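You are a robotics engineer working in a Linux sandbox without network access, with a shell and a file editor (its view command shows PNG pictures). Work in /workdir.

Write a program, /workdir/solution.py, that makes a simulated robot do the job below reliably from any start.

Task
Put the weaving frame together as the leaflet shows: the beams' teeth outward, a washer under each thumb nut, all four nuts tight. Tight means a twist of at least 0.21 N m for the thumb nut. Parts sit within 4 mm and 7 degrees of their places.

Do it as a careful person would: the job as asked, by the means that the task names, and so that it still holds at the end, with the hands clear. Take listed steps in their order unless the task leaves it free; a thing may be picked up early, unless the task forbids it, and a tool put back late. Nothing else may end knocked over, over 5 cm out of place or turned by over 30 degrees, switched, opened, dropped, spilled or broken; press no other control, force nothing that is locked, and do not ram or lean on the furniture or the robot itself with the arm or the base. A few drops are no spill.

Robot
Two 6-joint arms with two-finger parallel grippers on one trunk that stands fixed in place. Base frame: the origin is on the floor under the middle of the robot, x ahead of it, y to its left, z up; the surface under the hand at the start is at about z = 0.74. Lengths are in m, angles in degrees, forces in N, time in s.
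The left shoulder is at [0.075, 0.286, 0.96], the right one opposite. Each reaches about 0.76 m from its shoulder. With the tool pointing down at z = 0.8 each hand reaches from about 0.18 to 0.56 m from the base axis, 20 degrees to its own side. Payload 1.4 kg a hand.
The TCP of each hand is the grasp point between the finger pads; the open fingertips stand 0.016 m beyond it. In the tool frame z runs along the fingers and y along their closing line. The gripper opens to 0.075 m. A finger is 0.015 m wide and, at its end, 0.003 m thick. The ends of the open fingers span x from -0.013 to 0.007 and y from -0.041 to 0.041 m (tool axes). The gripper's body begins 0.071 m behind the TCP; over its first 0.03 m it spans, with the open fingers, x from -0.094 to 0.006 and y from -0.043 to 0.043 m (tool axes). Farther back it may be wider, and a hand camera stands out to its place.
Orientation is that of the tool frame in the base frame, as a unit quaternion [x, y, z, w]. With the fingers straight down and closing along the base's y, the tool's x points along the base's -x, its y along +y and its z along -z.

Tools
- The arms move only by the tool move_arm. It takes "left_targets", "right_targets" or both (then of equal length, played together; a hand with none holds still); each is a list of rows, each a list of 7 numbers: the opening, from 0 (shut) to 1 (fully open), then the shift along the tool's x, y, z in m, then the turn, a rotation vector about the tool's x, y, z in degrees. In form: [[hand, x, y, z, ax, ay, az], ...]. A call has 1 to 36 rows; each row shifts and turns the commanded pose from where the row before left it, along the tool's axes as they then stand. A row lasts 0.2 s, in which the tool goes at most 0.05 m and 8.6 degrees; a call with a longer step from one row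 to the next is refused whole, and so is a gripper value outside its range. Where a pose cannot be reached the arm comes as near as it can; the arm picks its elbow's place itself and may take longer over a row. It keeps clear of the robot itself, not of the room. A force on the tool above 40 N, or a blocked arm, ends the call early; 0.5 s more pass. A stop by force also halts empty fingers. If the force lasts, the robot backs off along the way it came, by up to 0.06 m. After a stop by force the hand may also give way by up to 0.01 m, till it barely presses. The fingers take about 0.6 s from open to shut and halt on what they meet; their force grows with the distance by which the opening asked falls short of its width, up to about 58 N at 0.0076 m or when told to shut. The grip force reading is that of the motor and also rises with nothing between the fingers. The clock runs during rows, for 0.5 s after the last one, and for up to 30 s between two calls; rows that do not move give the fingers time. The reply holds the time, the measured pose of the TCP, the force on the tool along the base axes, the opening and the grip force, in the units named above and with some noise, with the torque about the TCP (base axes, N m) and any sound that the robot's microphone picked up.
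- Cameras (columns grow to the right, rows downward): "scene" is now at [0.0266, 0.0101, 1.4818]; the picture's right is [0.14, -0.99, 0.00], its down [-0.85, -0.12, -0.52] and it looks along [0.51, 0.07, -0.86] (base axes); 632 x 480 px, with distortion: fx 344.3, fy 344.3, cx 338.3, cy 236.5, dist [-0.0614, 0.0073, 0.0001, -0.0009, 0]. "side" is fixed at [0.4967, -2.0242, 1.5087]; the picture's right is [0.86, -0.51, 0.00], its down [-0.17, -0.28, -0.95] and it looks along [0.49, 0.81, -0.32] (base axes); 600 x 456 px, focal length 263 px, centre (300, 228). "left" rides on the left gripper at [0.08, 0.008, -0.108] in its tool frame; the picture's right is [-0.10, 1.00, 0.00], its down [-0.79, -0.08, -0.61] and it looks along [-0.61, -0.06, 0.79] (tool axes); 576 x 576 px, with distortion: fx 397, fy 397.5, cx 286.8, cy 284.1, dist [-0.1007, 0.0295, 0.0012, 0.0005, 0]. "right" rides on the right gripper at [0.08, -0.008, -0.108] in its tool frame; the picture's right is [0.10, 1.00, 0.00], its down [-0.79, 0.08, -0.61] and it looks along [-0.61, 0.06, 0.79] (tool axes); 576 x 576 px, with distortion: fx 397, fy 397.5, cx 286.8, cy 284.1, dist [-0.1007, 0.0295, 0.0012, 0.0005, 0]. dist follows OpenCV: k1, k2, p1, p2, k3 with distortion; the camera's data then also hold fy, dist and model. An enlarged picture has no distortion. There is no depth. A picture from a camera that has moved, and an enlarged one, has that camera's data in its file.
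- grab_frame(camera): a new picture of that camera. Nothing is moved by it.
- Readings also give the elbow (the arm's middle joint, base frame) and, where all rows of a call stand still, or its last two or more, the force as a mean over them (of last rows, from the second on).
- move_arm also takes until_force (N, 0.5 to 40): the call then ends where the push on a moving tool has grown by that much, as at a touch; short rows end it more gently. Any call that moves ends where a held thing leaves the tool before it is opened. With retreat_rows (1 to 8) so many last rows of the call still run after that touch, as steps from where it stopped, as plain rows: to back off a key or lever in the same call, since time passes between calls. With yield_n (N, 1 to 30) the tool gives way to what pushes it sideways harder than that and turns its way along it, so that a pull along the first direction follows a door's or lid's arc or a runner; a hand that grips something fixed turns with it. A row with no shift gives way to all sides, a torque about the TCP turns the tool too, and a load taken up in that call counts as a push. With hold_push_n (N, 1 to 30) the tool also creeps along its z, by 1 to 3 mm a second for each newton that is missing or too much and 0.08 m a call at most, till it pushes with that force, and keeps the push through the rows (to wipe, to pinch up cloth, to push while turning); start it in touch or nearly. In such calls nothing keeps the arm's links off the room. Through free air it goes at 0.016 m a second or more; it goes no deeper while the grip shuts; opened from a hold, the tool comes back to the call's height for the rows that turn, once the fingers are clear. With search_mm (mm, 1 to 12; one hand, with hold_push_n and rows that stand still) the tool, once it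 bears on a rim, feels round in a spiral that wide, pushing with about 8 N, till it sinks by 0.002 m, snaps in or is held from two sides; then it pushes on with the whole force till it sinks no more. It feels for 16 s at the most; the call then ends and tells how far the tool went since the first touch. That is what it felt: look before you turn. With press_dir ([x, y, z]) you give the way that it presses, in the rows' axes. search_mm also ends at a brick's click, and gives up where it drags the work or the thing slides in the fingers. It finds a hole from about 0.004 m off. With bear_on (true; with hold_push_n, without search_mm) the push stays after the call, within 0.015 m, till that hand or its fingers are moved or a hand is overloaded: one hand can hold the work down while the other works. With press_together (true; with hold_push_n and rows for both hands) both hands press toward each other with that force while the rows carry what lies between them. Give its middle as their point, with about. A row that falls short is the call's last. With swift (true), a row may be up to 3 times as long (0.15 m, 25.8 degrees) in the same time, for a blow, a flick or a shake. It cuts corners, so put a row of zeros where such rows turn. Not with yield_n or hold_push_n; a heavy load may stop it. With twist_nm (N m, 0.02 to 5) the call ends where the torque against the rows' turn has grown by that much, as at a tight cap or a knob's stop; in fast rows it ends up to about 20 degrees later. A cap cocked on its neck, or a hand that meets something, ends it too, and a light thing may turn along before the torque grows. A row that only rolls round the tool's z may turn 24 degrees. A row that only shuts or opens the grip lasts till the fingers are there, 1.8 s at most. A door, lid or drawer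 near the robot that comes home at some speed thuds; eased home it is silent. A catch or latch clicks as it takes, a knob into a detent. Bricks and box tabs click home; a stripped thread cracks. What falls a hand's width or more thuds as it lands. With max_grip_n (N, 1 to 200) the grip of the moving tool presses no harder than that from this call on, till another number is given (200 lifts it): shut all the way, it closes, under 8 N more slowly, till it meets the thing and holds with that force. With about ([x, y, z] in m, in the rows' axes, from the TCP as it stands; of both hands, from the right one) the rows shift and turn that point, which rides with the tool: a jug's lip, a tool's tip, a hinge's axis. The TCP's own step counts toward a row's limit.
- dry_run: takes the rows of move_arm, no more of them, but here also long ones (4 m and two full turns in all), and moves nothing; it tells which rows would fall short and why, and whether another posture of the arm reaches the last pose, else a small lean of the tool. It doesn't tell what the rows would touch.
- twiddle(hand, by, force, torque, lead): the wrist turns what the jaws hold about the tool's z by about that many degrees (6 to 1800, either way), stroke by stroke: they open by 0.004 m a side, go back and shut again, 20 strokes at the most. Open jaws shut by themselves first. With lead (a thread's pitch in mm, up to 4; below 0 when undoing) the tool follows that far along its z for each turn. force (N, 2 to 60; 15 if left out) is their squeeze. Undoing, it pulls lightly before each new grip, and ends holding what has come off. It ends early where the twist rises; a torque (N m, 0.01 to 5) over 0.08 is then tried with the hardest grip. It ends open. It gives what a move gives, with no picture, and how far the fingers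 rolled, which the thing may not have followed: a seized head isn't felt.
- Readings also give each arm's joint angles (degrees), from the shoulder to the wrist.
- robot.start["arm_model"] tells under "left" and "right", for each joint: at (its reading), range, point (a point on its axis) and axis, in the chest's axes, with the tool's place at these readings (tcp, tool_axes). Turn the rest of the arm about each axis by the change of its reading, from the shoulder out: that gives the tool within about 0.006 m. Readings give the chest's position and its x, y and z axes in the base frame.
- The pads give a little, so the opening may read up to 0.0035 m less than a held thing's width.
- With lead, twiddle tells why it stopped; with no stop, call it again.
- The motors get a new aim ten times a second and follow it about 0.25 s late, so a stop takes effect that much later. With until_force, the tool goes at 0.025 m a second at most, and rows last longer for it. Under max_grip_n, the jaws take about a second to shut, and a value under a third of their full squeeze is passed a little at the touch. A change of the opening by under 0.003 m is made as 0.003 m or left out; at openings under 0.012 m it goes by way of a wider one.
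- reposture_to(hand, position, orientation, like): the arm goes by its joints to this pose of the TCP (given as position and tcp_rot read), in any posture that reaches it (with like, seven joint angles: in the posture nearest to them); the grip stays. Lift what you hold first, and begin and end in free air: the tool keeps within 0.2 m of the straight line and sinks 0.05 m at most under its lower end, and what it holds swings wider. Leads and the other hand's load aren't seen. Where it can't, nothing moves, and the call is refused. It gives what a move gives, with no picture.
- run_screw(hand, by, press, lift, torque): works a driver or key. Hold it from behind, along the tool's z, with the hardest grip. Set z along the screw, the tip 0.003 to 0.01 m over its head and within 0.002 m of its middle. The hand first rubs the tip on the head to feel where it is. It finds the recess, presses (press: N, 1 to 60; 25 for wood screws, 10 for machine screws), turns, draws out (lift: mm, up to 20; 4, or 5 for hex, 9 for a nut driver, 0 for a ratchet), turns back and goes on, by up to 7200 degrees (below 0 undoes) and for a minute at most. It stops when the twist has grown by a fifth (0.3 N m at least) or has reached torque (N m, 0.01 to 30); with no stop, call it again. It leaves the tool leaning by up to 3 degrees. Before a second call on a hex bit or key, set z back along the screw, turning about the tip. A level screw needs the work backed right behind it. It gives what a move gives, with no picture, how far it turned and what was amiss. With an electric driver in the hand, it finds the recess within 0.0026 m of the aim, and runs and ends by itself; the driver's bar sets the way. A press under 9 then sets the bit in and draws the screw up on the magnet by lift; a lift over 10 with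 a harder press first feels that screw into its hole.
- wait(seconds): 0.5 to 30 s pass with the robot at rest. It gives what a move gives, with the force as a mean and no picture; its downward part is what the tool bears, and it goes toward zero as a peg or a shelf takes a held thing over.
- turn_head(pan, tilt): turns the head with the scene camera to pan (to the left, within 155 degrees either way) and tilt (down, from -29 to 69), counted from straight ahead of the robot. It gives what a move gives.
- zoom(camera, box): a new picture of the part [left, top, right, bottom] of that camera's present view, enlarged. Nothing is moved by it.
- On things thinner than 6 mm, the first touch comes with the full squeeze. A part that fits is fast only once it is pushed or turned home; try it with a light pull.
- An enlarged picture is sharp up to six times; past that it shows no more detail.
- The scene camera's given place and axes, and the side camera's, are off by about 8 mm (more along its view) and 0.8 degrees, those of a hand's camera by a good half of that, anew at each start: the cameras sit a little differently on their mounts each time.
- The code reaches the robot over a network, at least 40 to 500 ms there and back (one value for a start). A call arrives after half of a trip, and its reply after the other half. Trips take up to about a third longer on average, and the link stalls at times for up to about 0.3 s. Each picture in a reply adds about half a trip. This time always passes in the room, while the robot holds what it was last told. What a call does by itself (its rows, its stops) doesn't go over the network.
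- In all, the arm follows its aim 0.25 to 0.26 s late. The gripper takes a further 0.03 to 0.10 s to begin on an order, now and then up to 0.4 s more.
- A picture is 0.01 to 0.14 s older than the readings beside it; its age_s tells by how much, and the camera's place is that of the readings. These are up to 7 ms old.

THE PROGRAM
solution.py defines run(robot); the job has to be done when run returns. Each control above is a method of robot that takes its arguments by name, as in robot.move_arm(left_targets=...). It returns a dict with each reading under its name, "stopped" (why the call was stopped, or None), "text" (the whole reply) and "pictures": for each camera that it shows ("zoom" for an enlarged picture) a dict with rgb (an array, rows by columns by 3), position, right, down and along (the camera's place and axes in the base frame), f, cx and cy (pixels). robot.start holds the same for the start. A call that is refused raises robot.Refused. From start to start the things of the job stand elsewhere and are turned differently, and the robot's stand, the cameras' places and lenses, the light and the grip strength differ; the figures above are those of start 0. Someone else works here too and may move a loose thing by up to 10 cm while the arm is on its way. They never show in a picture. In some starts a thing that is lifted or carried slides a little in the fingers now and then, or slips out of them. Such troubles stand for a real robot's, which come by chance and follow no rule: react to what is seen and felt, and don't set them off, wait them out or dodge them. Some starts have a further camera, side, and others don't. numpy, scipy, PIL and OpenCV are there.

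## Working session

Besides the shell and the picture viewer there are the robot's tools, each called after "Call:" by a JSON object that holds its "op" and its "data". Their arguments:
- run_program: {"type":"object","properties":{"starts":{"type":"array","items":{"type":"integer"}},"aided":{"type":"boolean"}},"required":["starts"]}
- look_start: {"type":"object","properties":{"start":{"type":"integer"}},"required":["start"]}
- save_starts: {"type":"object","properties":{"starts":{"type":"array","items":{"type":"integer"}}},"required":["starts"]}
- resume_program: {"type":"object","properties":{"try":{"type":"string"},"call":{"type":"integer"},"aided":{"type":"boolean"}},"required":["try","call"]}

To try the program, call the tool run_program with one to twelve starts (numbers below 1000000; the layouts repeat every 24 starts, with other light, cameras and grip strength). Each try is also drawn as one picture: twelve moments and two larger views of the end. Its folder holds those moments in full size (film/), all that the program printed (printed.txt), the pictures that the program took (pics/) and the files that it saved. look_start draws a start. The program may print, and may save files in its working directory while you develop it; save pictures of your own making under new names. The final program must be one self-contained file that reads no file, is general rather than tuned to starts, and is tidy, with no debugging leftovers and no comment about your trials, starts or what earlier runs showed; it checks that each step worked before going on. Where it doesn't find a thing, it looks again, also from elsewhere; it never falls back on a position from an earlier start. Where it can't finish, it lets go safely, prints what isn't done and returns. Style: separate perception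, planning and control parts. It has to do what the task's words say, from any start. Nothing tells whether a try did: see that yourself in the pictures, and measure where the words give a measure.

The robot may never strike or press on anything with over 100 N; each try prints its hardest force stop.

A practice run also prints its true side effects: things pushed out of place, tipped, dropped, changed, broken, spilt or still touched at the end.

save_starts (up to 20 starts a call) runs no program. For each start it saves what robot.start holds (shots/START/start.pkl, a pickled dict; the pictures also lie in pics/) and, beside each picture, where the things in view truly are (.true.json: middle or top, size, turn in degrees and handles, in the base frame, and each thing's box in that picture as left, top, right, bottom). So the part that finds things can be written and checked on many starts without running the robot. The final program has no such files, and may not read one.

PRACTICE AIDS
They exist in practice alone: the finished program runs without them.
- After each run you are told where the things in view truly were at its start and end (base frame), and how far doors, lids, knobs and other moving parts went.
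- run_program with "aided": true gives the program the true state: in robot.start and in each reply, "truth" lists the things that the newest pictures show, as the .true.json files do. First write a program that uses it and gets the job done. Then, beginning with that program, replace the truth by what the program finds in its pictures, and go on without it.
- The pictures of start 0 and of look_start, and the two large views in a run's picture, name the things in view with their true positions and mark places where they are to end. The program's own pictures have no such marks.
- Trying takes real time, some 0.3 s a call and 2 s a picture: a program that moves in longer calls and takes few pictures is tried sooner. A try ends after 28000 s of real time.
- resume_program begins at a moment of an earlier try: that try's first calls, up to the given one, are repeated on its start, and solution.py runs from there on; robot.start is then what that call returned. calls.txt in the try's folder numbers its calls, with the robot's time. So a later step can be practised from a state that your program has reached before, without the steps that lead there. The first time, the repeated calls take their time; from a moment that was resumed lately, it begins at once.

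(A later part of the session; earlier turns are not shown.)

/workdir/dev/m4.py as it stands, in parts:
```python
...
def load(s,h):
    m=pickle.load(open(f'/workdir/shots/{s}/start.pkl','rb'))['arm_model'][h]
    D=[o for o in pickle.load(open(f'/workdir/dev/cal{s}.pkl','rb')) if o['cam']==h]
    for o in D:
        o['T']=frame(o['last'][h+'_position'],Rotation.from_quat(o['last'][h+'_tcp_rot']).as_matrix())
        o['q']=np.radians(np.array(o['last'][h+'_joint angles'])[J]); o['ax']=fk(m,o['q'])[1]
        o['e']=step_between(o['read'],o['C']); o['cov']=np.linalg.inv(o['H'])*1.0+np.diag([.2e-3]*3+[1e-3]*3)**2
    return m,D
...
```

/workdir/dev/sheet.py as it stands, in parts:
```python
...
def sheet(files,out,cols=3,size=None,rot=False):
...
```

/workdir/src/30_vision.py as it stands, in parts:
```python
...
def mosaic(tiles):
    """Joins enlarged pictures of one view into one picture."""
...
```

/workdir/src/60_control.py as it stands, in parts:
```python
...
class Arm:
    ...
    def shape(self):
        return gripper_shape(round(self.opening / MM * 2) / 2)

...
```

```bash
cd /workdir && cat src/60_control.py src/65_handling.py src/67_screwing.py
```

```text
# ======================================================================================
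# Control: the arms
# ======================================================================================
FULL_OPENING = 0.075


class Arm:
    """One arm. Its poses are true ones; the calibration turns them into what the robot is told."""

    def __init__(self, robot, side):
        self.robot, self.side, start = robot, side, robot.start
        self.linkage = Linkage(start["arm_model"][side], np.array(start["chest position"], float))
        self.calibration = Calibration(self.linkage)
        self.grip = FULL_OPENING   # the opening that is asked for
        self.load = self.view = self.partner = None
        self.note(start)
        self.aim = self.reading    # the reading that the present command gives on average
        self.lens = Picture(start["pictures"][side])
        self.mount = inverse(self.reading) @ self.lens.read_pose

    def note(self, reply):
        position, quaternion = reply[f"{self.side}_position"], reply[f"{self.side}_tcp_rot"]
        self.reading = frame(position, Rotation.from_quat(quaternion).as_matrix())
        self.opening, self.stopped = reply[f"{self.side}_opening"], reply["stopped"]
        self.twist = reply[f"{self.side}_wrist_torque"][2]
        self.calibration.follow(self.reading)
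        self.bend = np.zeros(6)   # by which a touch is seen to hold the tool off its calibrated pose

    @property
    def pose(self):
        return nudged(self.calibration.estimate()[0], self.bend)

    @property
    def shape(self):
        return gripper_shape(round(self.opening / MM * 2) / 2)

    def rows(self, poses, step, degrees):
        """Moves the aim on through true poses; returns the rows for that, none longer than the step and turn."""
        rows = []
        for reading in self.calibration.readings_for(poses):
            distance, angle = gap(self.aim, reading)
            count = int(max(distance / step, angle / degrees)) + 1
            for a, b in itertools.pairwise(between(self.aim, reading, i / count) for i in range(count + 1)):
                change = inverse(a) @ b
                turning = np.degrees(rot_vector(change[:3, :3]))
                rows.append([self.grip / FULL_OPENING, *change[:3, 3].tolist(), *turning.tolist()])
            self.aim = reading
        return rows

    def grip_row(self, opening):
        self.grip = min(opening, FULL_OPENING)
        return [self.grip / FULL_OPENING, 0, 0, 0, 0, 0, 0]

    def play(self, rows, trust, **options):
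        """The joints come to rest a little off at random, so only a share of a miss is trusted to recur."""
        for first in range(0, len(rows), 36):
            reply = self.robot.move_arm(**{f"{self.side}_targets": rows[first:first + 36]}, **options)
            self.note(reply)
            if self.stopped:   # which sets the commands of both arms to where they are
                self.partner.note(reply)
                self.aim, self.partner.aim = self.reading, self.partner.reading
                return
        self.aim = between(self.aim, self.reading, trust)

    def follow(self, poses, step=0.03, degrees=7.5, trust=0.55, **options):
        self.play(self.rows(poses, step, degrees), trust, **options)

    def glide(self, goal, within=None, step=0.012, **options):
        """Moves straight to a pose; with `within`, it then corrects itself until the readings are that near."""
        self.follow([goal], step, **options)
        for _ in range(0 if within is None or self.stopped else 6):
            distance, angle = gap(self.pose, goal)
            if distance < within and angle < 0.6:
                break
            self.follow([goal], trust=0.35)

    def press(self, goal, step=0.002, **options):
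        """Moves toward a pose that a touch may keep it from."""
        self.follow([goal], step, trust=0, **options)

    def travel(self, goal, terrain):
        poses = path(self, goal, terrain)
        if poses is None:
            raise Setback(f"the {self.side} hand has no free way")
        self.follow(poses, trust=0.8)
        if self.stopped or gap(self.pose, goal)[0] > 0.015:
            raise Setback(f"the {self.side} hand did not get there ({self.stopped})")

    def set_grip(self, opening, force=None):
        if force is None:
            self.play([self.grip_row(opening)], 0)
        else:
            self.play([self.grip_row(opening)] * 2, 0, max_grip_n=force)
# ======================================================================================
# Control: taking, setting down and seating parts
# ======================================================================================
class Hands:
    """Carries out moves, checking each stage by eye."""
    GRIP = 45   # N

    def __init__(self, scene, arms, eyes):
        self.scene, self.arms, self.eyes = scene, arms, eyes

    def park(self, arm):
        """Swings an arm out to its side, clear of the other arm and of the scene camera's view."""
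        side = 1 if arm.side == "left" else -1
        goal = frame((0.12, 0.51 * side, 1.0), turn(EZ, 60 * side)[:3, :3] @ DOWN)
        if gap(arm.pose, goal)[0] > 0.04:
            arm.travel(goal, self.scene.terrain())

    def bring(self, arm, goal):
        """Takes one arm to a pose, with the other one out of its way."""
        self.park(arm.partner)
        arm.travel(goal, self.scene.terrain())

    def calibrate(self, arm):
        """Finds where an arm's camera sits and how the arm errs, from a few views of the board."""
        side = 1 if arm.side == "left" else -1
        views = ((-70, 200, 130, 0, 0), (-60, 110, 110, 25, -30), (-20, 250, 115, 15, 35), (-90, 170, 100, -10, -50),
                 (-30, 160, 105, 30, 0))   # x, y, z (mm, board frame), lean and yaw (degrees)
        for attempt in range(3):
            shots = []
            for x, y, z, lean, yaw in views:
                spot = apply(self.scene.board.pose, np.array([x - 15 * attempt, y * side, z]) * MM)
                bearing = heading(spot - arm.linkage.swivel)
                lean += 25 * (np.linalg.norm((spot - arm.linkage.swivel)[:2]) > 0.42 and lean < 15)
                axes = turn(EZ, bearing) @ turn(EY, -lean) @ turn(EZ, yaw * side - bearing / 2)
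                self.bring(arm, frame(spot, axes[:3, :3] @ DOWN))
                shots.append((arm.reading, Picture(self.eyes.picture(arm.side))))
            mount = finger_mount([picture for _, picture in shots], arm.mount)
            if mount is not None:
                arm.mount = mount
                for reading, picture in shots:
                    arm.calibration.follow(reading)
                    self.eyes.go_over(arm, picture)
                return
        raise Setback(f"the {arm.side} hand's fingertips do not show")

    def carry(self, move):
        if not self.take(move):
            return
        if move.place is None:
            self.set_down(move.arm, [move.stopover], move.width)
        else:
            self.seat(move.arm, move.place, move.width)

    def take(self, move):
        """Takes up a part; returns False if it turns out to lie so that the move has to be planned anew."""
        arm, part = move.arm, move.part
        planned = part.pose @ move.grasp
        out = way_out(planned)
        top = apply(part.pose, part.kind.shape.corners)[:, 2].max()
        rise = max(top - apply(planned, hand_points(round(move.width / MM))[0])[:, 2].min(), 0) + 4 * MM
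        arm.grip = min(move.width + 2 * SPARE, FULL_OPENING)
        self.bring(arm, shifted(planned, out * (rise + 0.025)))
        if self.eyes.look(arm, part) < (LIKELY if part.level else SURE):
            self.eyes.find_again(arm, part)
            part.local = part.kind.nearest(part.pose, planned @ inverse(move.grasp))
        distance, angle = gap(planned, part.pose @ move.grasp)
        if distance > 5 * MM or angle > 6:
            return False
        arm.glide(shifted(part.pose @ move.grasp, out * rise), 2 * MM)
        if self.eyes.look(arm, part) < LIKELY:
            raise Setback(f"the {part.kind.name} has gone from under the hand")
        for _ in range(4):
            arm.glide(part.pose @ move.grasp, 0.9 * MM, 0.006)
            self.eyes.look(arm, part)
            if gap(arm.pose, part.pose @ move.grasp)[0] < (1.1 if part.kind is WASHER else 1.8) * MM:
                break
        before = inverse(arm.pose) @ part.pose
        arm.set_grip(0, self.GRIP)
        if not -4.5 * MM < arm.opening - move.width < 2.5 * MM:
            raise Setback(f"the fingers did not close on the {part.kind.name} as they should")
        squared = turned_about(before, np.zeros(3), aligning((before @ move.grasp)[:3, 1], EY))
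        part.carrier, part.local = arm, shifted(squared, -EY * (squared @ move.grasp)[1, 3])
        part.spread, part.place, arm.load = spread_of(0.5 if part.level else 1.5, 1.5 if part.level else 4), None, part
        arm.glide(shifted(arm.pose, out * (part.kind.entries[0] + 8 * MM)), step=0.008)
        self.check_load(arm)
        return True

    def check_load(self, arm, pressing=False):
        """Looks at the part in a hand and at what is under it."""
        part = arm.load
        if arm.opening < 0.6 * part.kind.widths.min() or self.eyes.look(arm, part, pressing) < LIKELY:
            raise Setback(f"the {part.kind.name} is not in the fingers as it was")

    def hover(self, arm, goals, width, height):
        """Brings a held part over the best of some goals; returns the pose that it is to take there."""
        goal = Planner(self.scene, self.arms, arm.load).setting_down(arm, goals, width)
        if goal is None:
            raise Setback(f"the {arm.load.kind.name} cannot be set down as it is held")
        self.bring(arm, shifted(goal, EZ * height) @ inverse(arm.load.local))
        self.check_load(arm)
        return goal

    def set_down(self, arm, stopovers, width):
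        part = arm.load
        goal = self.hover(arm, stopovers, width, 0.02)
        arm.glide(shifted(goal, EZ * 4 * MM) @ inverse(part.local))
        self.check_load(arm)
        arm.press(shifted(goal, -EZ * 0.5 * MM) @ inverse(part.local))
        self.let_go(arm, width)
        part.put(goal)
        part.level, part.spread = True, lying_spread(1.5, 3)
        self.withdraw(arm, part)

    def let_go(self, arm, width):
        part = arm.load
        part.put(part.pose)
        arm.load = None
        arm.set_grip(width + 2 * SPARE)

    def withdraw(self, arm, part):
        """Lifts the open fingers off a part; returns the part's mark as it is seen then."""
        top = apply(part.pose, part.kind.shape.corners)[:, 2].max()
        rise = max(top - apply(arm.pose, hand_points(round(arm.opening / MM))[0])[:, 2].min(), 0) + 0.012
        arm.glide(shifted(arm.pose, way_out(arm.pose) * rise), step=0.01)
        return self.eyes.look(arm, part)

    def enter(self, arm, local, entry):
        """Lowers a held part past the height at which it can catch on something; `local` is its place on the base."""
        base, part = self.scene.base, arm.load
        kind = part.kind

        def tool_at(height, aim):
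            return shifted(base.pose @ local, EZ * height + aim) @ inverse(part.local)

        for aim in np.array([(0, 0, 0)] * 3 + [(1, 0, 0), (-1, 0, 0), (0, 1, 0), (0, -1, 0)] * 2) * 0.7 * MM:
            for _ in range(4):
                arm.glide(tool_at(entry + 3 * MM, aim), step=0.006)
                self.check_load(arm)
                sideways, _, angle = offset_from(kind, part.pose, shifted(base.pose @ local, aim))
                if sideways < 0.8 * MM and angle < 1.5:
                    break
            arm.press(tool_at(entry - 5 * MM, aim), 0.001)
            self.check_load(arm, pressing=True)
            if offset_from(kind, part.pose, base.pose @ local)[1].max() < entry - 2.5 * MM:
                return
        raise Setback(f"the {kind.name} does not go on")

    def seat(self, arm, place, width):
        """Lowers a held part onto its studs or into its socket."""
        scene, part = self.scene, arm.load
        kind = part.kind
        local = inverse(scene.base.pose) @ self.hover(arm, [scene.place_pose(kind, place)], width, kind.entries[0] + 0.02)
        for entry in kind.entries:
            self.enter(arm, local, entry)
        local = shifted(local, EZ * kind.thread)
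        arm.press(scene.base.pose @ local @ inverse(part.local), 0.003)
        self.check_load(arm, pressing=True)
        self.let_go(arm, width)
        part.put(scene.base.pose @ local, scene.base)
        part.place, part.level, part.spread = place, False, spread_of(1.5, 2)
        mark = self.withdraw(arm, part)
        sideways, heights, angle = offset_from(kind, part.pose, scene.base.pose @ local)
        if mark < LIKELY or sideways > 2.5 * MM or np.abs(heights).max() > 2.5 * MM or angle > 5:
            part.put(part.pose)
            part.place = None
            raise Setback(f"the {kind.name} does not sit in its place")
        part.local = at(*part.local[:2, 3] / MM, local[2, 3] / MM, heading(part.local[:3, 0]))
# ======================================================================================
# Control: screwing the nuts down
# ======================================================================================
class Screwing:
    """Runs one nut down its stud and tightens it, with the other hand holding the base."""
    TWIST = 0.36       # N m, on top of what is read while the nut runs freely
    STIFFNESS = 0.025  # N m per degree, once it is seated
    PITCH = 1 * MM
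    MOST_TURNS = 14
    LEANING = 8 * MM   # how far the holding hand aims below the base's top
    OPEN, SHUT = NUT.widths[0] + 9 * MM, NUT.widths[0] - 5 * MM

    def __init__(self, hands, nut):
        self.hands, self.scene, self.eyes, self.nut = hands, hands.scene, hands.eyes, nut
        self.plan = Turning(self.scene, hands.arms, nut)
        if not np.isfinite(self.plan.cost):
            raise Setback("a nut cannot be reached for turning")
        self.arm, self.helper = self.plan.arm, self.plan.arm.partner
        self.height = nut.local[2, 3] - NUT.places[nut.place][2, 3]
        self.turned = 0.0

    def run(self):
        self.hold_base()
        self.approach()
        self.run_down()
        self.tighten()
        self.arm.glide(self.tool_at(self.angle(), 0.012))
        self.measure()
        self.arm.glide(shifted(self.arm.pose, EZ * 0.02))
        self.helper.glide(shifted(self.helper.pose, EZ * 0.04))
        if self.height > 1.5 * MM:
            raise Setback("a nut has stuck above its washer")
        self.nut.tight = True

    def tool_at(self, angle, lift=0.0):
        """The turning hand's pose at an angle of its stroke."""
        stud = self.scene.place_pose(NUT, self.nut.place)
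        return shifted(stud @ turn(EZ, -angle) @ self.plan.grasp, EZ * (self.height + lift))

    def arc(self, start, end, degrees, lift=0.0):
        """The rows for a part of the stroke."""
        angles = np.linspace(start, end, int(abs(end - start) / degrees) + 2)[1:]
        return self.arm.rows([self.tool_at(angle, lift) for angle in angles], 0.03, degrees * 1.05)

    def angle(self):
        """How far along its stroke the turning hand is."""
        middle = self.plan.span / 2
        return middle + wrapped(heading(self.tool_at(middle)[:3, 1]) - heading(self.arm.pose[:3, 1]))

    def holding_pose(self, height):
        return shifted(self.scene.base.pose @ self.plan.hold, EZ * height)

    def hold_base(self):
        self.helper.grip = 0.0
        self.hands.bring(self.helper, self.holding_pose(0.035))
        self.eyes.look(self.helper, self.scene.base)
        self.helper.glide(self.holding_pose(5 * MM), 2 * MM)
        self.helper.press(self.holding_pose(-self.LEANING), 0.003)

    def approach(self):
        self.arm.grip = self.OPEN
        self.arm.travel(self.tool_at(0, 0.03), self.scene.terrain())
        if not self.measure():
            raise Setback("the nut does not show on its stud")
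        self.arm.glide(self.tool_at(0, 0.012), 2 * MM)
        self.arm.glide(self.tool_at(0), 1.5 * MM, 0.006)
        self.measure()

    def measure(self):
        """Looks how high the nut stands on its stud; returns whether it shows."""
        nut = self.nut
        nut.spread = spread_of((0.3, 0.3, 1), (0.5, 0.5, 6))
        if self.eyes.look(self.arm, nut) < LIKELY:
            return False
        seen = inverse(NUT.places[nut.place]) @ nut.local
        sight = apply(inverse(nut.pose), (self.arm.pose @ self.arm.mount)[:3, 3]) @ seen[:3, :3].T
        self.height = seen[2, 3] - sight[2] * (seen[:2, 3] @ sight[:2]) / (sight[:2] @ sight[:2])
        nut.local = NUT.places[nut.place] @ at(z=self.height / MM, yaw=heading(seen[:3, 0]))
        return True

    def count(self, degrees):
        """Takes note of a turn of the nut, after which its flats lie along the fingers."""
        self.turned += max(degrees, 30)
        if self.turned > self.MOST_TURNS * 360:
            raise Setback("a nut does not come tight")
        self.height = max(self.height - degrees / 360 * self.PITCH, 0)
        flats = heading(self.plan.grasp[:3, 1]) - heading(NUT.grasps[0][:3, 1]) - self.angle()
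        self.nut.local = NUT.places[self.nut.place] @ at(z=self.height / MM, yaw=flats)

    def go_back(self):
        """Brings the open fingers to the start of a stroke."""
        arm = self.arm
        if arm.stopped:
            self.helper.press(self.holding_pose(-self.LEANING), 0.004)
        if arm.grip < self.OPEN or self.angle() > 5:
            arm.play([arm.grip_row(self.OPEN)] + self.arc(self.angle(), 0, 24.1), 0.55, swift=True)
        if gap(arm.pose, self.tool_at(0))[0] > 2 * MM:
            arm.glide(self.tool_at(0), 2 * MM)

    def run_down(self):
        """Quick strokes, until the nut is about half a turn from its seat."""
        arm, span = self.arm, self.plan.span
        while (strokes := int(min((self.height / self.PITCH - 0.3) * 360, 600) // span)) > 0:
            self.go_back()
            rows = []
            for _ in range(strokes):
                rows += [arm.grip_row(self.SHUT)] + self.arc(0, span, 24.1, -0.7 * MM)
                rows += [arm.grip_row(self.OPEN)] + self.arc(span, 0, 24.1)
            arm.play(rows, 0.55, swift=True, twist_nm=self.TWIST)
            if arm.stopped:
                arm.grip = self.SHUT
                return
            self.count(strokes * span)
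            self.measure()

    def tighten(self):
        """Turns the nut on in steps and feels the twist after each, until that is high enough."""
        arm, span, twists = self.arm, self.plan.span, []
        missing, nearly = self.TWIST, 0
        while missing > 0 and nearly < 5:   # a weak grip slips over the nut's corners just short of the full twist
            self.go_back()
            arm.set_grip(0, 200)
            if not -4.5 * MM < arm.opening - NUT.widths[0] < 2.5 * MM:
                raise Setback("the fingers did not close on the nut")
            angle = 0.0
            while angle < span and missing > 0 and not arm.stopped:
                ahead = min(angle + np.clip(missing / self.STIFFNESS, 3, 15), span)
                arm.play(self.arc(angle, ahead, 8.1, -0.7 * MM), 0)
                twists.append(arm.twist)
                missing = self.TWIST + np.clip(np.median(twists[:7]), 0.03, 0.2) - arm.twist
                angle, nearly = ahead, nearly + (missing < 0.08)
            self.count(angle)
        arm.set_grip(self.OPEN)
```

```bash
cd /workdir && cat dev/debug.py dev/fake.py dev/t7.py dev/t5.py dev/all7 dev/build.sh dev/ed.py dev/L; cat dev/x5.py dev/x6.py
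```

```text
# ---- development only ----
import time as _time, pickle as _pickle, sys as _sys, traceback as _tb
np.set_printoptions(linewidth=200,suppress=True,precision=1)
_N=[0]; _T0=_time.time(); _ROBOT=[None]; _CALLS=[0]
_LOG=open('log.txt','w'); _REC=None if globals().get('REPLAY') else open('record.pkl','wb')
def log(*a): print(f'[{_CALLS[0]}]',*a,file=_LOG,flush=True)
def _record(n,k,r):
    if _REC is None: return
    if isinstance(r,dict): r=dict(r,pictures={c:dict(p,rgb=cv2.imencode('.png',np.asarray(p['rgb'],np.uint8),[cv2.IMWRITE_PNG_COMPRESSION,1])[1]) for c,p in (r.get('pictures') or {}).items()})
    _pickle.dump((n,k,r),_REC); _REC.flush()
class _P(_pickle.Pickler):
    def persistent_id(s,o):
        if isinstance(o,Proxy): return 'robot'
        if isinstance(o,Kind): return o.name.upper()
        if isinstance(o,type) and globals().get(o.__name__) is o: return o.__name__
class _PL(_P):
    def persistent_id(s,o):
        if isinstance(o,np.ndarray) and o.nbytes>500000: return 'None'
        return _P.persistent_id(s,o)
class _U(_pickle.Unpickler):
    def persistent_load(s,i): return _ROBOT[0] if i=='robot' else None if i=='None' else globals()[i]
def snapshot(o):
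    if _REC is None: return
    for a in o.arms: a.view=None
    with open(f'snap{_CALLS[0]:04d}.pkl','wb') as f: _P(f).dump((_N[0],o))
def restore(path):
    _N[0],o=_U(open(path,'rb')).load(); _CALLS[0]=int(path[-8:-4]); o.arms[0].partner,o.arms[1].partner=o.arms[::-1]; return o
_NAMES={'toothed warp beam':'beam','heddle block':'block','grooved heddle bar':'bar','weaving comb':'comb','thick washer':'washer','thumb nut':'nut','frame base':'base','weaving frame board':'board'}
class Proxy:
    def __init__(s,r): s._r=r; s.start=r.start; s.Refused=r.Refused; s.last=None; _ROBOT[0]=s; _record('start',{},r.start)
    def __getattr__(s,n):
        f=getattr(s._r,n)
        def g(**k):
            try: r=f(**k)
            except s.Refused as e:
                log('REFUSED',n,e); _record(n,k,str(e)); raise
            _CALLS[0]+=1; s.last=r; _record(n,k,r)
            if r.get('stopped'): log('STOP',n,r['stopped'])
            for l in r.get('text','').split('\n'):
                if any(w in l for w in('sound','heard','thud','click','crack')): log('SOUND',l)
            return r
        return g
_go=Eyes.go_over
def _go2(self,arm,picture,focus=None,pressing=False):
    t=_time.time(); pre=arm.calibration.estimate()[0]; fp=None if focus is None else focus.local
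    m=None; _LAST[:]=0,0
    if _REC is not None:
        with open(f'look{_N[0]+1:03d}.pkl','wb') as f: _PL(f).dump((self,arm,picture,focus,pressing,cv2.imencode('.png',picture.rgb,[cv2.IMWRITE_PNG_COMPRESSION,1])[1]))
    try:
        m=_go(self,arm,picture,focus,pressing); return m
    finally:
        st=step_between(pre,arm.pose); _N[0]+=1; txt=''
        if focus is not None:
            d=step_between(fp,focus.local); txt=f'm {m if m is None else round(m,2)} d {np.linalg.norm(d[:3])*1000:.1f}/{np.degrees(np.linalg.norm(d[3:])):.1f}'
            if focus.carrier is not None and focus.kind.places:
                pl=min(range(len(focus.kind.places)),key=lambda i:np.linalg.norm(self.scene.place_pose(focus.kind,i)[:3,3]-focus.pose[:3,3]))
                g=focus.kind.nearest(self.scene.place_pose(focus.kind,pl),focus.pose); e=step_between(g,focus.pose)
                if np.linalg.norm(e[:2])<.01: txt+=f' P {e[:3]*1000} {np.degrees(np.linalg.norm(e[3:])):.1f}'
        log(f'{arm.side[0]}{_N[0]}{"z"*int(picture.focal[0]>500)} {_LAST[0]:.2f}/{_LAST[1]:.0f} t {np.linalg.norm(st[:3])*1000:.1f}/{np.degrees(np.linalg.norm(st[3:])):.1f}',txt)
        C=arm.pose@arm.mount; Ci=inverse(C); sc=self.scene
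        bodies=[sc.board,sc.base]+sc.parts; scen=[(b.kind.shape,Ci@b.pose,-1e-4) for b in bodies]+[(arm.shape,inverse(arm.mount),.8e-3)]
        im=picture.rgb.copy()
        for b,(s_,T,_) in zip(bodies,scen):
            if picture.may_show(s_,T):
                for p in Trace(picture,s_,T,scen,5).pixels: cv2.circle(im,tuple(np.round(p*16).astype(int).tolist()),12,(0,255,0) if b is focus else (255,0,255),-1,cv2.LINE_AA,4)
        for p in picture.project(apply(inverse(arm.mount),np.concatenate([s.corners for s in arm.shape.solids[:2]]))): cv2.circle(im,tuple(np.round(p*16).astype(int).tolist()),24,(0,255,255),-1,cv2.LINE_AA,4)
        cv2.imwrite(f'look{_N[0]:03d}.jpg',im[...,::-1])
Eyes.go_over=_go2
_LAST=[0,0]; _run=Fit.run
def _run2(self,s):
    r=_run(self,s)
    if len(self.things)>1 and self.viewer.support>_LAST[0]: _LAST[:]=self.viewer.support,self.viewer.count
    return r
Fit.run=_run2
_carry=Hands.carry
def _carry2(self,m):
    snapshot(self); T=m.part.pose@m.grasp
    log('MOVE',m.arm.side,m.part.kind.name,'from',m.part.middle*1000,'cost %.1f'%m.cost,'lean %.0f'%angle_between(T[:3,2],-EZ),'w',m.width,'to',m.place if m.stopover is None else (m.stopover[:3,3]*1000,round(heading(m.stopover[:3,0])),round(angle_between(m.stopover[:3,2],EZ))),f't={_time.time()-_T0:.0f}')
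    return _carry(self,m)
Hands.carry=_carry2
_survey=Eyes.survey
def _survey2(self):
    t=_time.time(); _survey(self)
    log('SURVEY %.0fs'%(_time.time()-t),'base',self.scene.base.pose[:2,3]*1000,'; '.join(f"{p.kind.name}{'' if p.level else '~'} {np.round(p.middle*1000).astype(int)}" for p in self.scene.loose()))
    h=self.scene.terrain().heights; cv2.imwrite('terrain.png',np.clip((h[::-1,::-1]-.73)*2000,0,255).astype(np.uint8))
Eyes.survey=_survey2
_play=Arm.play
def _play2(self,rows,trust,**k):
    _play(self,rows,trust,**k)
    if _sys._getframe(1).f_code.co_name=='tighten' and self.twist>.15: log('T',self.twist,self.opening)
    if 'twist_nm' in k:
        r=self.robot.last; s=self.side; log(f"S {len(rows)} {'swift' if k.get('swift') else ''} o{r[s+'_opening']*1000:.1f} T{r[s+'_wrist_torque'][2]} F{np.array(r[s+'_contact_force'])} H{r[self.partner.side+'_contact_force'][2]} t{r['time_s']:.0f}/{_time.time()-_T0:.0f}")
Arm.play=_play2
_srun=Screwing.run
def _srun2(self):
    snapshot(self.hands); p=self.plan; log('SCREW',self.nut.place,p.arm.side,p.span,'lean %.0f'%angle_between(p.grasp[:3,2],-EZ),'hold',p.hold[:3,3]*1000,'cost %.1f'%p.cost); return _srun(self)
Screwing.run=_srun2
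def _begin(robot):
    robot=Proxy(robot)
    if robot.start['time_s']>0:
        path=open('/workdir/dev/resume.txt').read().strip(); h=restore(path); open('first.txt','w').write(str(_CALLS[0]))
        for a in h.arms:
            old=a.reading; a.note(robot.start); log('resync',gap(old,a.reading))
            if gap(old,a.reading)[0]>.003: a.aim=a.reading
        return h
    scene=Scene(); arms=[Arm(robot,s) for s in('left','right')]; arms[0].partner,arms[1].partner=arms[::-1]; eyes=Eyes(robot,scene); hands=Hands(scene,arms,eyes)
    for a in arms: hands.park(a)
    eyes.find_board(); eyes.survey()
    for a in arms: hands.calibrate(a); log(a.side,'mount',a.mount[:3,3]*1000,np.degrees(a.calibration.values[:18]))
    return hands
# a kinematic stand-in for the robot; looks change nothing. For checking plans, paths and program flow offline.
REPLAY=True
import os; os.makedirs('/tmp/fk',exist_ok=True); os.chdir('/tmp/fk')
exec(open('/workdir/dev/t5.py').read().split("if __name__")[0])
class Fake:
    class Refused(Exception): pass
    def __init__(s):
        s.start=pickle.load(open('/workdir/shots/0/start.pkl','rb')); s.T={x:frame(s.start[x+'_position'],Rotation.from_quat(s.start[x+'_tcp_rot']).as_matrix()) for x in('left','right')}
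        s.open={'left':.075,'right':.075}; s.width=0; s.t=0; s.n=0; s.left=6*360; s.link={x:Linkage(s.start['arm_model'][x],np.array(s.start['chest position'],float)) for x in s.T}; s.warn=set()
    def reply(s,stopped=None):
        s.t+=.65; s.n+=1; r={'stopped':stopped,'time_s':s.t,'text':'','pictures':{}}
        for x in s.T: r.update({x+'_position':s.T[x][:3,3],x+'_tcp_rot':Rotation.from_matrix(s.T[x][:3,:3]).as_quat(),x+'_opening':s.open[x],x+'_contact_force':[0,0,0],x+'_wrist_torque':[0,0,min(max(-s.left*.02,.04),.8)]})
        return r
    def move_arm(s,left_targets=None,right_targets=None,swift=False,twist_nm=None,**k):
        x='left' if left_targets else 'right'; rows=left_targets or right_targets; assert 0<len(rows)<=36
        for g,*r in rows:
            assert 0<=g<=1 and np.linalg.norm(r[:3])<=.05*(3 if swift else 1) and np.linalg.norm(r[3:])<=8.6*(3 if swift else 1),r
            s.T[x]=s.T[x]@frame(r[:3],rot(np.radians(r[3:]))); s.t+=.2; s.open[x]=max(g*.075,s.width-.002)
            if s.link[x].margin(s.T[x])[0]<-1: s.warn.add(f'limit@{s.n}')
            if s.width==.029 and g*.075<.027:
                s.left-=np.linalg.norm(r[3:])
                if twist_nm and s.left<-20: return s.reply('twist')
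        return s.reply()
    def wait(s,seconds): s.t+=seconds; return s.reply()
def faked(s,sc=None):
    sc=sc or scene_of(s)[0]; r=Fake(); arms=[Arm(r,x) for x in('left','right')]; arms[0].partner,arms[1].partner=arms[::-1]
    for a in arms: a.calibration.values*=0
    e=Eyes(r,sc); return Hands(sc,arms,e),r
def _look(self,arm,focus=None,pressing=False): self.robot.reply(); return 1.0
Eyes.look=_look
_take=Hands.take
def _take2(self,m): self.eyes.robot.width=m.width; return _take(self,m)
Hands.take=_take2
_si=Screwing.__init__
def _si2(self,h,n): h.eyes.robot.width=.029; h.eyes.robot.left=6*360; _si(self,h,n)
Screwing.__init__=_si2
exec(open('/workdir/dev/fake.py').read())
for s in D:
    if any(a.isdigit() for a in sys.argv) and str(s) not in sys.argv: continue
    h,r=faked(s); sc,arms=h.scene,h.arms; out=[]; t0=time.time()
    for a in arms: h.park(a)
    try:
      for k in STEPS:
        for i in range(14):
            if not sc.vacant(k): break
            m=next_move(sc,arms,k)
            if m is None: out.append(f'NO MOVE {k.name} {sc.vacant(k)}'); break
            p=m.part; lean=angle_between((p.pose@m.grasp)[:3,2],-EZ); out.append(f"{p.kind.name[:2]}{m.arm.side[0].upper()}{lean:.0f}>{'s' if m.place is None else m.place}({m.cost:.0f})")
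            h.carry(m)
        if k is NUT:
            for n in sc.seated(NUT):
                try: w=Screwing(h,n)
                except Setback: out.append('NO TURN'); continue
                w.run(); out.append(f'T{w.arm.side[0]}{w.plan.span}')
    except Setback as e: out.append(f'SETBACK {e}')
    print(s,*out,f'sim {r.t:.0f}s {r.n} calls, cpu {time.time()-t0:.0f}s',*r.warn)
exec(open('/workdir/dev/lib.py').read())
D=pickle.load(open('/workdir/dev/surveys.pkl','rb'))
class R: pass
def setup(s):
    d=D[s]; r=R(); r.start=pickle.load(open('/workdir/shots/0/start.pkl','rb')); arms=[Arm(r,x) for x in('left','right')]; sc=Scene(); sc.board=Body(BOARD,d['B']); e=Eyes(r,sc)
    pic=mosaic(d["tiles"]); set_white(pic,d["C"],sc.board.pose); f=Finder(pic,d["C"],sc.board); e.find_base(f); e.find_parts(f); sc.surroundings=obstacles(Picture(d['full']),d['C'],sc)
    return sc,arms
def scene_of(s):
    f=f'/workdir/dev/scenes/{s}.pkl'
    if not os.path.exists(f):
        sc,arms=setup(s); os.makedirs('/workdir/dev/scenes',exist_ok=True)
        pickle.dump((sc.board.pose,sc.base.pose,[(p.kind.name,p.pose,p.level) for p in sc.parts],sc.surroundings.heights.astype(np.float16)),open(f,'wb'))
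    B,b,ps,h=pickle.load(open(f,'rb')); r=R(); r.start=pickle.load(open('/workdir/shots/0/start.pkl','rb')); arms=[Arm(r,x) for x in('left','right')]; sc=Scene()
    arms[0].partner,arms[1].partner=arms[::-1]; sc.board=Body(BOARD,B); sc.base=Body(BASE,b); sc.parts=[Body(globals()[n.upper()],T,l) for n,T,l in ps]; sc.surroundings=Terrain(np.where(h<.745,BENCH_TOP,h).astype(np.float32))
    return sc,arms
if __name__=='__main__':
  ims=[]
  for s in D:
    if any(a.isdigit() for a in sys.argv) and str(s) not in sys.argv: continue
    sc,arms=scene_of(s); h=sc.terrain().heights; ims.append(np.dstack([np.clip((h[::-1,::-1]-.73)*2000,0,255).astype(np.uint8)[130:700]]*3)); out=[]; t0=time.time()
    for k in STEPS:
        for i in range(14):
            if not sc.vacant(k): break
            m=next_move(sc,arms,k)
            if m is None: out.append(f'NO MOVE {k.name} {sc.vacant(k)}'); break
            p=m.part; lean=angle_between((p.pose@m.grasp)[:3,2],-EZ); out.append(f"{p.kind.name[:2]}{m.arm.side[0].upper()}{lean:.0f}>{'s' if m.place is None else m.place}({m.cost:.0f})")
            if m.place is None: p.put(m.stopover); p.level=True
            else: p.put(sc.place_pose(k,m.place),sc.base); p.place=m.place
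    print(s,*out,f'{time.time()-t0:.0f}s')
  sheet(ims,'/workdir/pics/s.png',3,450)
#!/bin/bash
cd /workdir; export OMP_NUM_THREADS=1 OPENBLAS_NUM_THREADS=1; (python3 dev/t7.py 0 1 3 4 6 7 > /tmp/o1 2>&1 &  python3 dev/t7.py 8 10 26 29 33 35 > /tmp/o2 2>&1; wait); cat /tmp/o1 /tmp/o2 | sed -E 's/(be|wa|nu)[LR][0-9]+>[0-9]\([0-3]\) //g'
#!/bin/bash
# build.sh [extra dev files]: joins src/*.py (and dev files) into solution.py
cd /workdir; python3 - "$@" <<'P'
import glob,sys
parts=[open(f).read().strip('\n') for f in sorted(glob.glob('src/*.py'))+sys.argv[1:]]
open('solution.py','w').write('\n\n\n'.join(parts)+'\n')
compile(open('solution.py').read(),'solution.py','exec')
P
def sub(f,a,b,n=1):
    f='/workdir/src/'+f if not f.startswith(('/','dev')) else f
    import glob
    f=glob.glob(f+'*')[0]; s=open(f).read(); assert s.count(a)>=1,(f,a); open(f,'w').write(s.replace(a,b) if n==0 else s.replace(a,b,n))
def cut(f,a,b,new):
    """replaces from a up to (not including) b; b=None: to the end"""
    import glob
    f=glob.glob('/workdir/src/'+f+'*' if not f.startswith(('/','dev')) else f)[0]; s=open(f).read(); i=s.index(a); j=len(s) if b is None else s.index(b,i+1); open(f,'w').write(s[:i]+new+s[j:])
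#!/bin/bash
# L [from-line] [run]: the newest run's log, squeezed
d=$(ls -d /workdir/runs/${2:-}* | tail -1); tail -n ${1:-+14} $d/log.txt | sed 's/  */ /g; s/\[ /[/g; s/ \]/]/g' | cut -c1-200
def run(robot):
    hands=_begin(robot); scene,arms,eyes=hands.scene,hands.arms,hands.eyes; robot=eyes.robot
    for p in scene.parts: p.tight=False
    for p in scene.seated(): p.local=at(*p.local[:2,3]/MM,p.kind.places[p.place][2,3]/MM,heading(p.local[:3,0]))
    for i in range(12):
        if not scene.vacant(NUT): break
        m=next_move(scene,arms,NUT)
        if m is None: log('no move'); return
        hands.carry(m)
    snapshot(hands)
    Screwing(hands,[n for n in scene.seated(NUT) if n.place==1][0]).run()
    snapshot(hands)
def run(robot):
    hands=_begin(robot); scene,arms,eyes=hands.scene,hands.arms,hands.eyes; robot=eyes.robot
    nuts={n.place:n for n in scene.seated(NUT)}
    Screwing(hands,nuts[0]).run()
    s=Screwing(hands,nuts[3]); snapshot(hands); log('SCREW',s.plan.span,s.plan.hold[:3,3],angle_between(s.plan.grasp[:3,2],-EZ)); s.hold_base(); s.approach(); s.run_down(); s.tighten(); arm=s.arm
    def tr():
        t=robot.grab_frame(camera=arm.side)['truth']; b=[x for x in t if x['name']=='frame base'][0]; n=min([x for x in t if x['name']=='thumb nut'],key=lambda x:np.linalg.norm(np.array(x['centre'])-s.nut.middle)); return f"base {b['yaw']:.1f} nut {n['centre'][2]:.4f} {n['yaw']:.1f}"
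    for k in range(2):
        a=s.angle(); arm.set_grip(0,200); log(tr())
        for i in range(16):
            arm.play(s.arc(a,a+5,7.6,-.0007),0); a+=5; r=robot.wait(seconds=.5); log(f"{a:.0f} {s.angle():.1f} T",r[arm.side+'_wrist_torque'],r[arm.side+'_opening'],tr())
            if arm.stopped: break
        s.go_back(s.angle()%30)
```

View /workdir/start0/pics/000_scene.png

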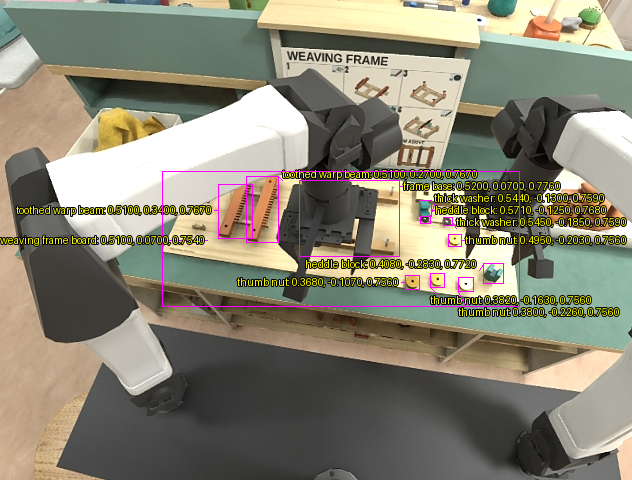

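```bash
cd /workdir && cat dev/lib.py | head -40; cat dev/sheet.py dev/crop.py; ls shots shots/0 runs/009_start1 | head -60; python3 -c "
import pickle
D=pickle.load(open('dev/surveys.pkl','rb'))
print(D.keys(), D[0].keys())
"
```

```text
import glob,pickle,sys,time,json,os
sys.path.insert(0,'/workdir/dev')
for _f in sorted(glob.glob('/workdir/src/*.py')): exec(compile(open(_f).read(),_f,'exec'))
np.set_printoptions(linewidth=200,suppress=True,precision=2)
from sheet import sheet
NAMES={'toothed warp beam':BEAM,'heddle block':BLOCK,'grooved heddle bar':BAR,'weaving comb':COMB,'thick washer':WASHER,'thumb nut':NUT,'frame base':BASE,'weaving frame board':BOARD}
def true_pose(t):
    k=NAMES[t['name']]; T=frame(t['centre'])@turn(EZ,t['yaw']+90)
    return T@frame(-k.shape.centre)
def draw(pic,C,items,im=None,col=(255,0,255)):
    im=pic.rgb.copy() if im is None else im; Ci=inverse(C); sc=[(s,Ci@T,-1e-4) for s,T in items]
    for s,T,_ in sc:
        if pic.may_show(s,T):
            for p in Trace(pic,s,T,sc,4).pixels: cv2.circle(im,tuple(np.round(p*16).astype(int).tolist()),10,col,-1,cv2.LINE_AA,4)
    return im
import sys
from PIL import Image, ImageDraw
def sheet(files,out,cols=3,size=None,rot=False):
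    ims=[Image.open(f).convert('RGB') if isinstance(f,str) else Image.fromarray(f) for f in files]
    if rot: ims=[i.rotate(180) for i in ims]
    if size: ims=[i.resize((size,int(size*i.size[1]/i.size[0])),Image.LANCZOS) for i in ims]
    w=max(i.size[0] for i in ims);h=max(i.size[1] for i in ims)
    W=Image.new('RGB',(w*min(cols,len(ims)),h*((len(ims)+cols-1)//cols)))
    for k,i in enumerate(ims):
        if isinstance(files[k],str): ImageDraw.Draw(i).text((3,3),files[k].split('/')[-1],fill=(255,0,255))
        W.paste(i,((k%cols)*w,(k//cols)*h))
    W.save(out)
if __name__=='__main__':
    a=sys.argv[1:]; sheet(a[3:],a[0],int(a[1]),int(a[2]) or None)
# crop.py RUN COLS HALF n1 n2 ... : the fingers' region of look pictures, enlarged
import sys,glob,cv2,numpy as np
d=glob.glob(f'/workdir/runs/{sys.argv[1]}*')[0] if sys.argv[1]!='rp' else '/tmp/rp'; cols=int(sys.argv[2]); h=int(sys.argv[3]); ims=[]; S=min(1200//cols,440)
for n in sys.argv[4:]:
    im=cv2.imread(f'{d}/look{int(n):03d}.jpg'); im=cv2.resize(im[max(245-h,0):245+h,max(288-h,0):288+h],(S,S),interpolation=cv2.INTER_CUBIC); cv2.putText(im,n,(2,14),0,.5,(0,0,255),1); ims.append(im)
while len(ims)%cols: ims.append(ims[0]*0)
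cv2.imwrite('/workdir/pics/s.png',np.vstack([np.hstack(ims[i:i+cols]) for i in range(0,len(ims),cols)]))
runs/009_start1:
calls.txt
film
film.png
log.pkl
pics
printed.txt
solution.py

shots:
0
1
10
11
2
3
4
5
6
7
8
9

shots/0:
pics
start.pkl
dict_keys([0, 1, 3, 4, 6, 7, 8, 10, 26, 29, 33, 35]) dict_keys(['tiles', 'full', 'C', 'B', 'truth'])
```

```bash
cd /workdir && cat > /tmp/v.py <<'E'
exec(open('/workdir/dev/t5.py').read().split("if __name__")[0])
ims=[]
for s in map(int,sys.argv[1:]):
    pic=mosaic(D[s]['tiles']); im=pic.rgb; h,w=im.shape[:2]
    ims.append(im[:, int(w*.45):].copy()); print(s,im.shape,[(t['name'][:8],np.round(t['centre'],3).tolist(),t['size'],round(t['yaw'])) for t in D[s]['truth'] if 'block' in t['name'] or 'board' in t['name']])
sheet(ims,'/workdir/pics/s.png',2,700)
E
python3 /tmp/v.py 1 3 4 7
```

```text
1 (1083, 1877, 3) [('heddle b', [0.649, -0.269, 0.753], [0.03, 0.02, 0.046], 146), ('heddle b', [0.392, -0.155, 0.772], [0.03, 0.02, 0.046], -151), ('weaving ', [0.51, 0.17, 0.754], [0.84, 0.31, 0.028], -90)]
3 (805, 1968, 3) [('heddle b', [0.571, -0.324, 0.75], [0.03, 0.02, 0.046], 126), ('heddle b', [0.538, -0.288, 0.772], [0.03, 0.02, 0.046], -70), ('weaving ', [0.51, 0.12, 0.754], [0.84, 0.31, 0.028], -90)]
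4 (1011, 2094, 3) [('heddle b', [0.523, -0.102, 0.761], [0.03, 0.02, 0.046], 89), ('heddle b', [0.61, -0.219, 0.772], [0.03, 0.02, 0.046], 101), ('weaving ', [0.46, 0.07, 0.754], [0.84, 0.31, 0.028], -90)]
7 (832, 1946, 3) [('heddle b', [0.639, -0.025, 0.759], [0.03, 0.02, 0.046], -33), ('heddle b', [0.683, -0.284, 0.753], [0.03, 0.02, 0.046], 70), ('weaving ', [0.51, 0.12, 0.754], [0.84, 0.31, 0.028], -90)]
```

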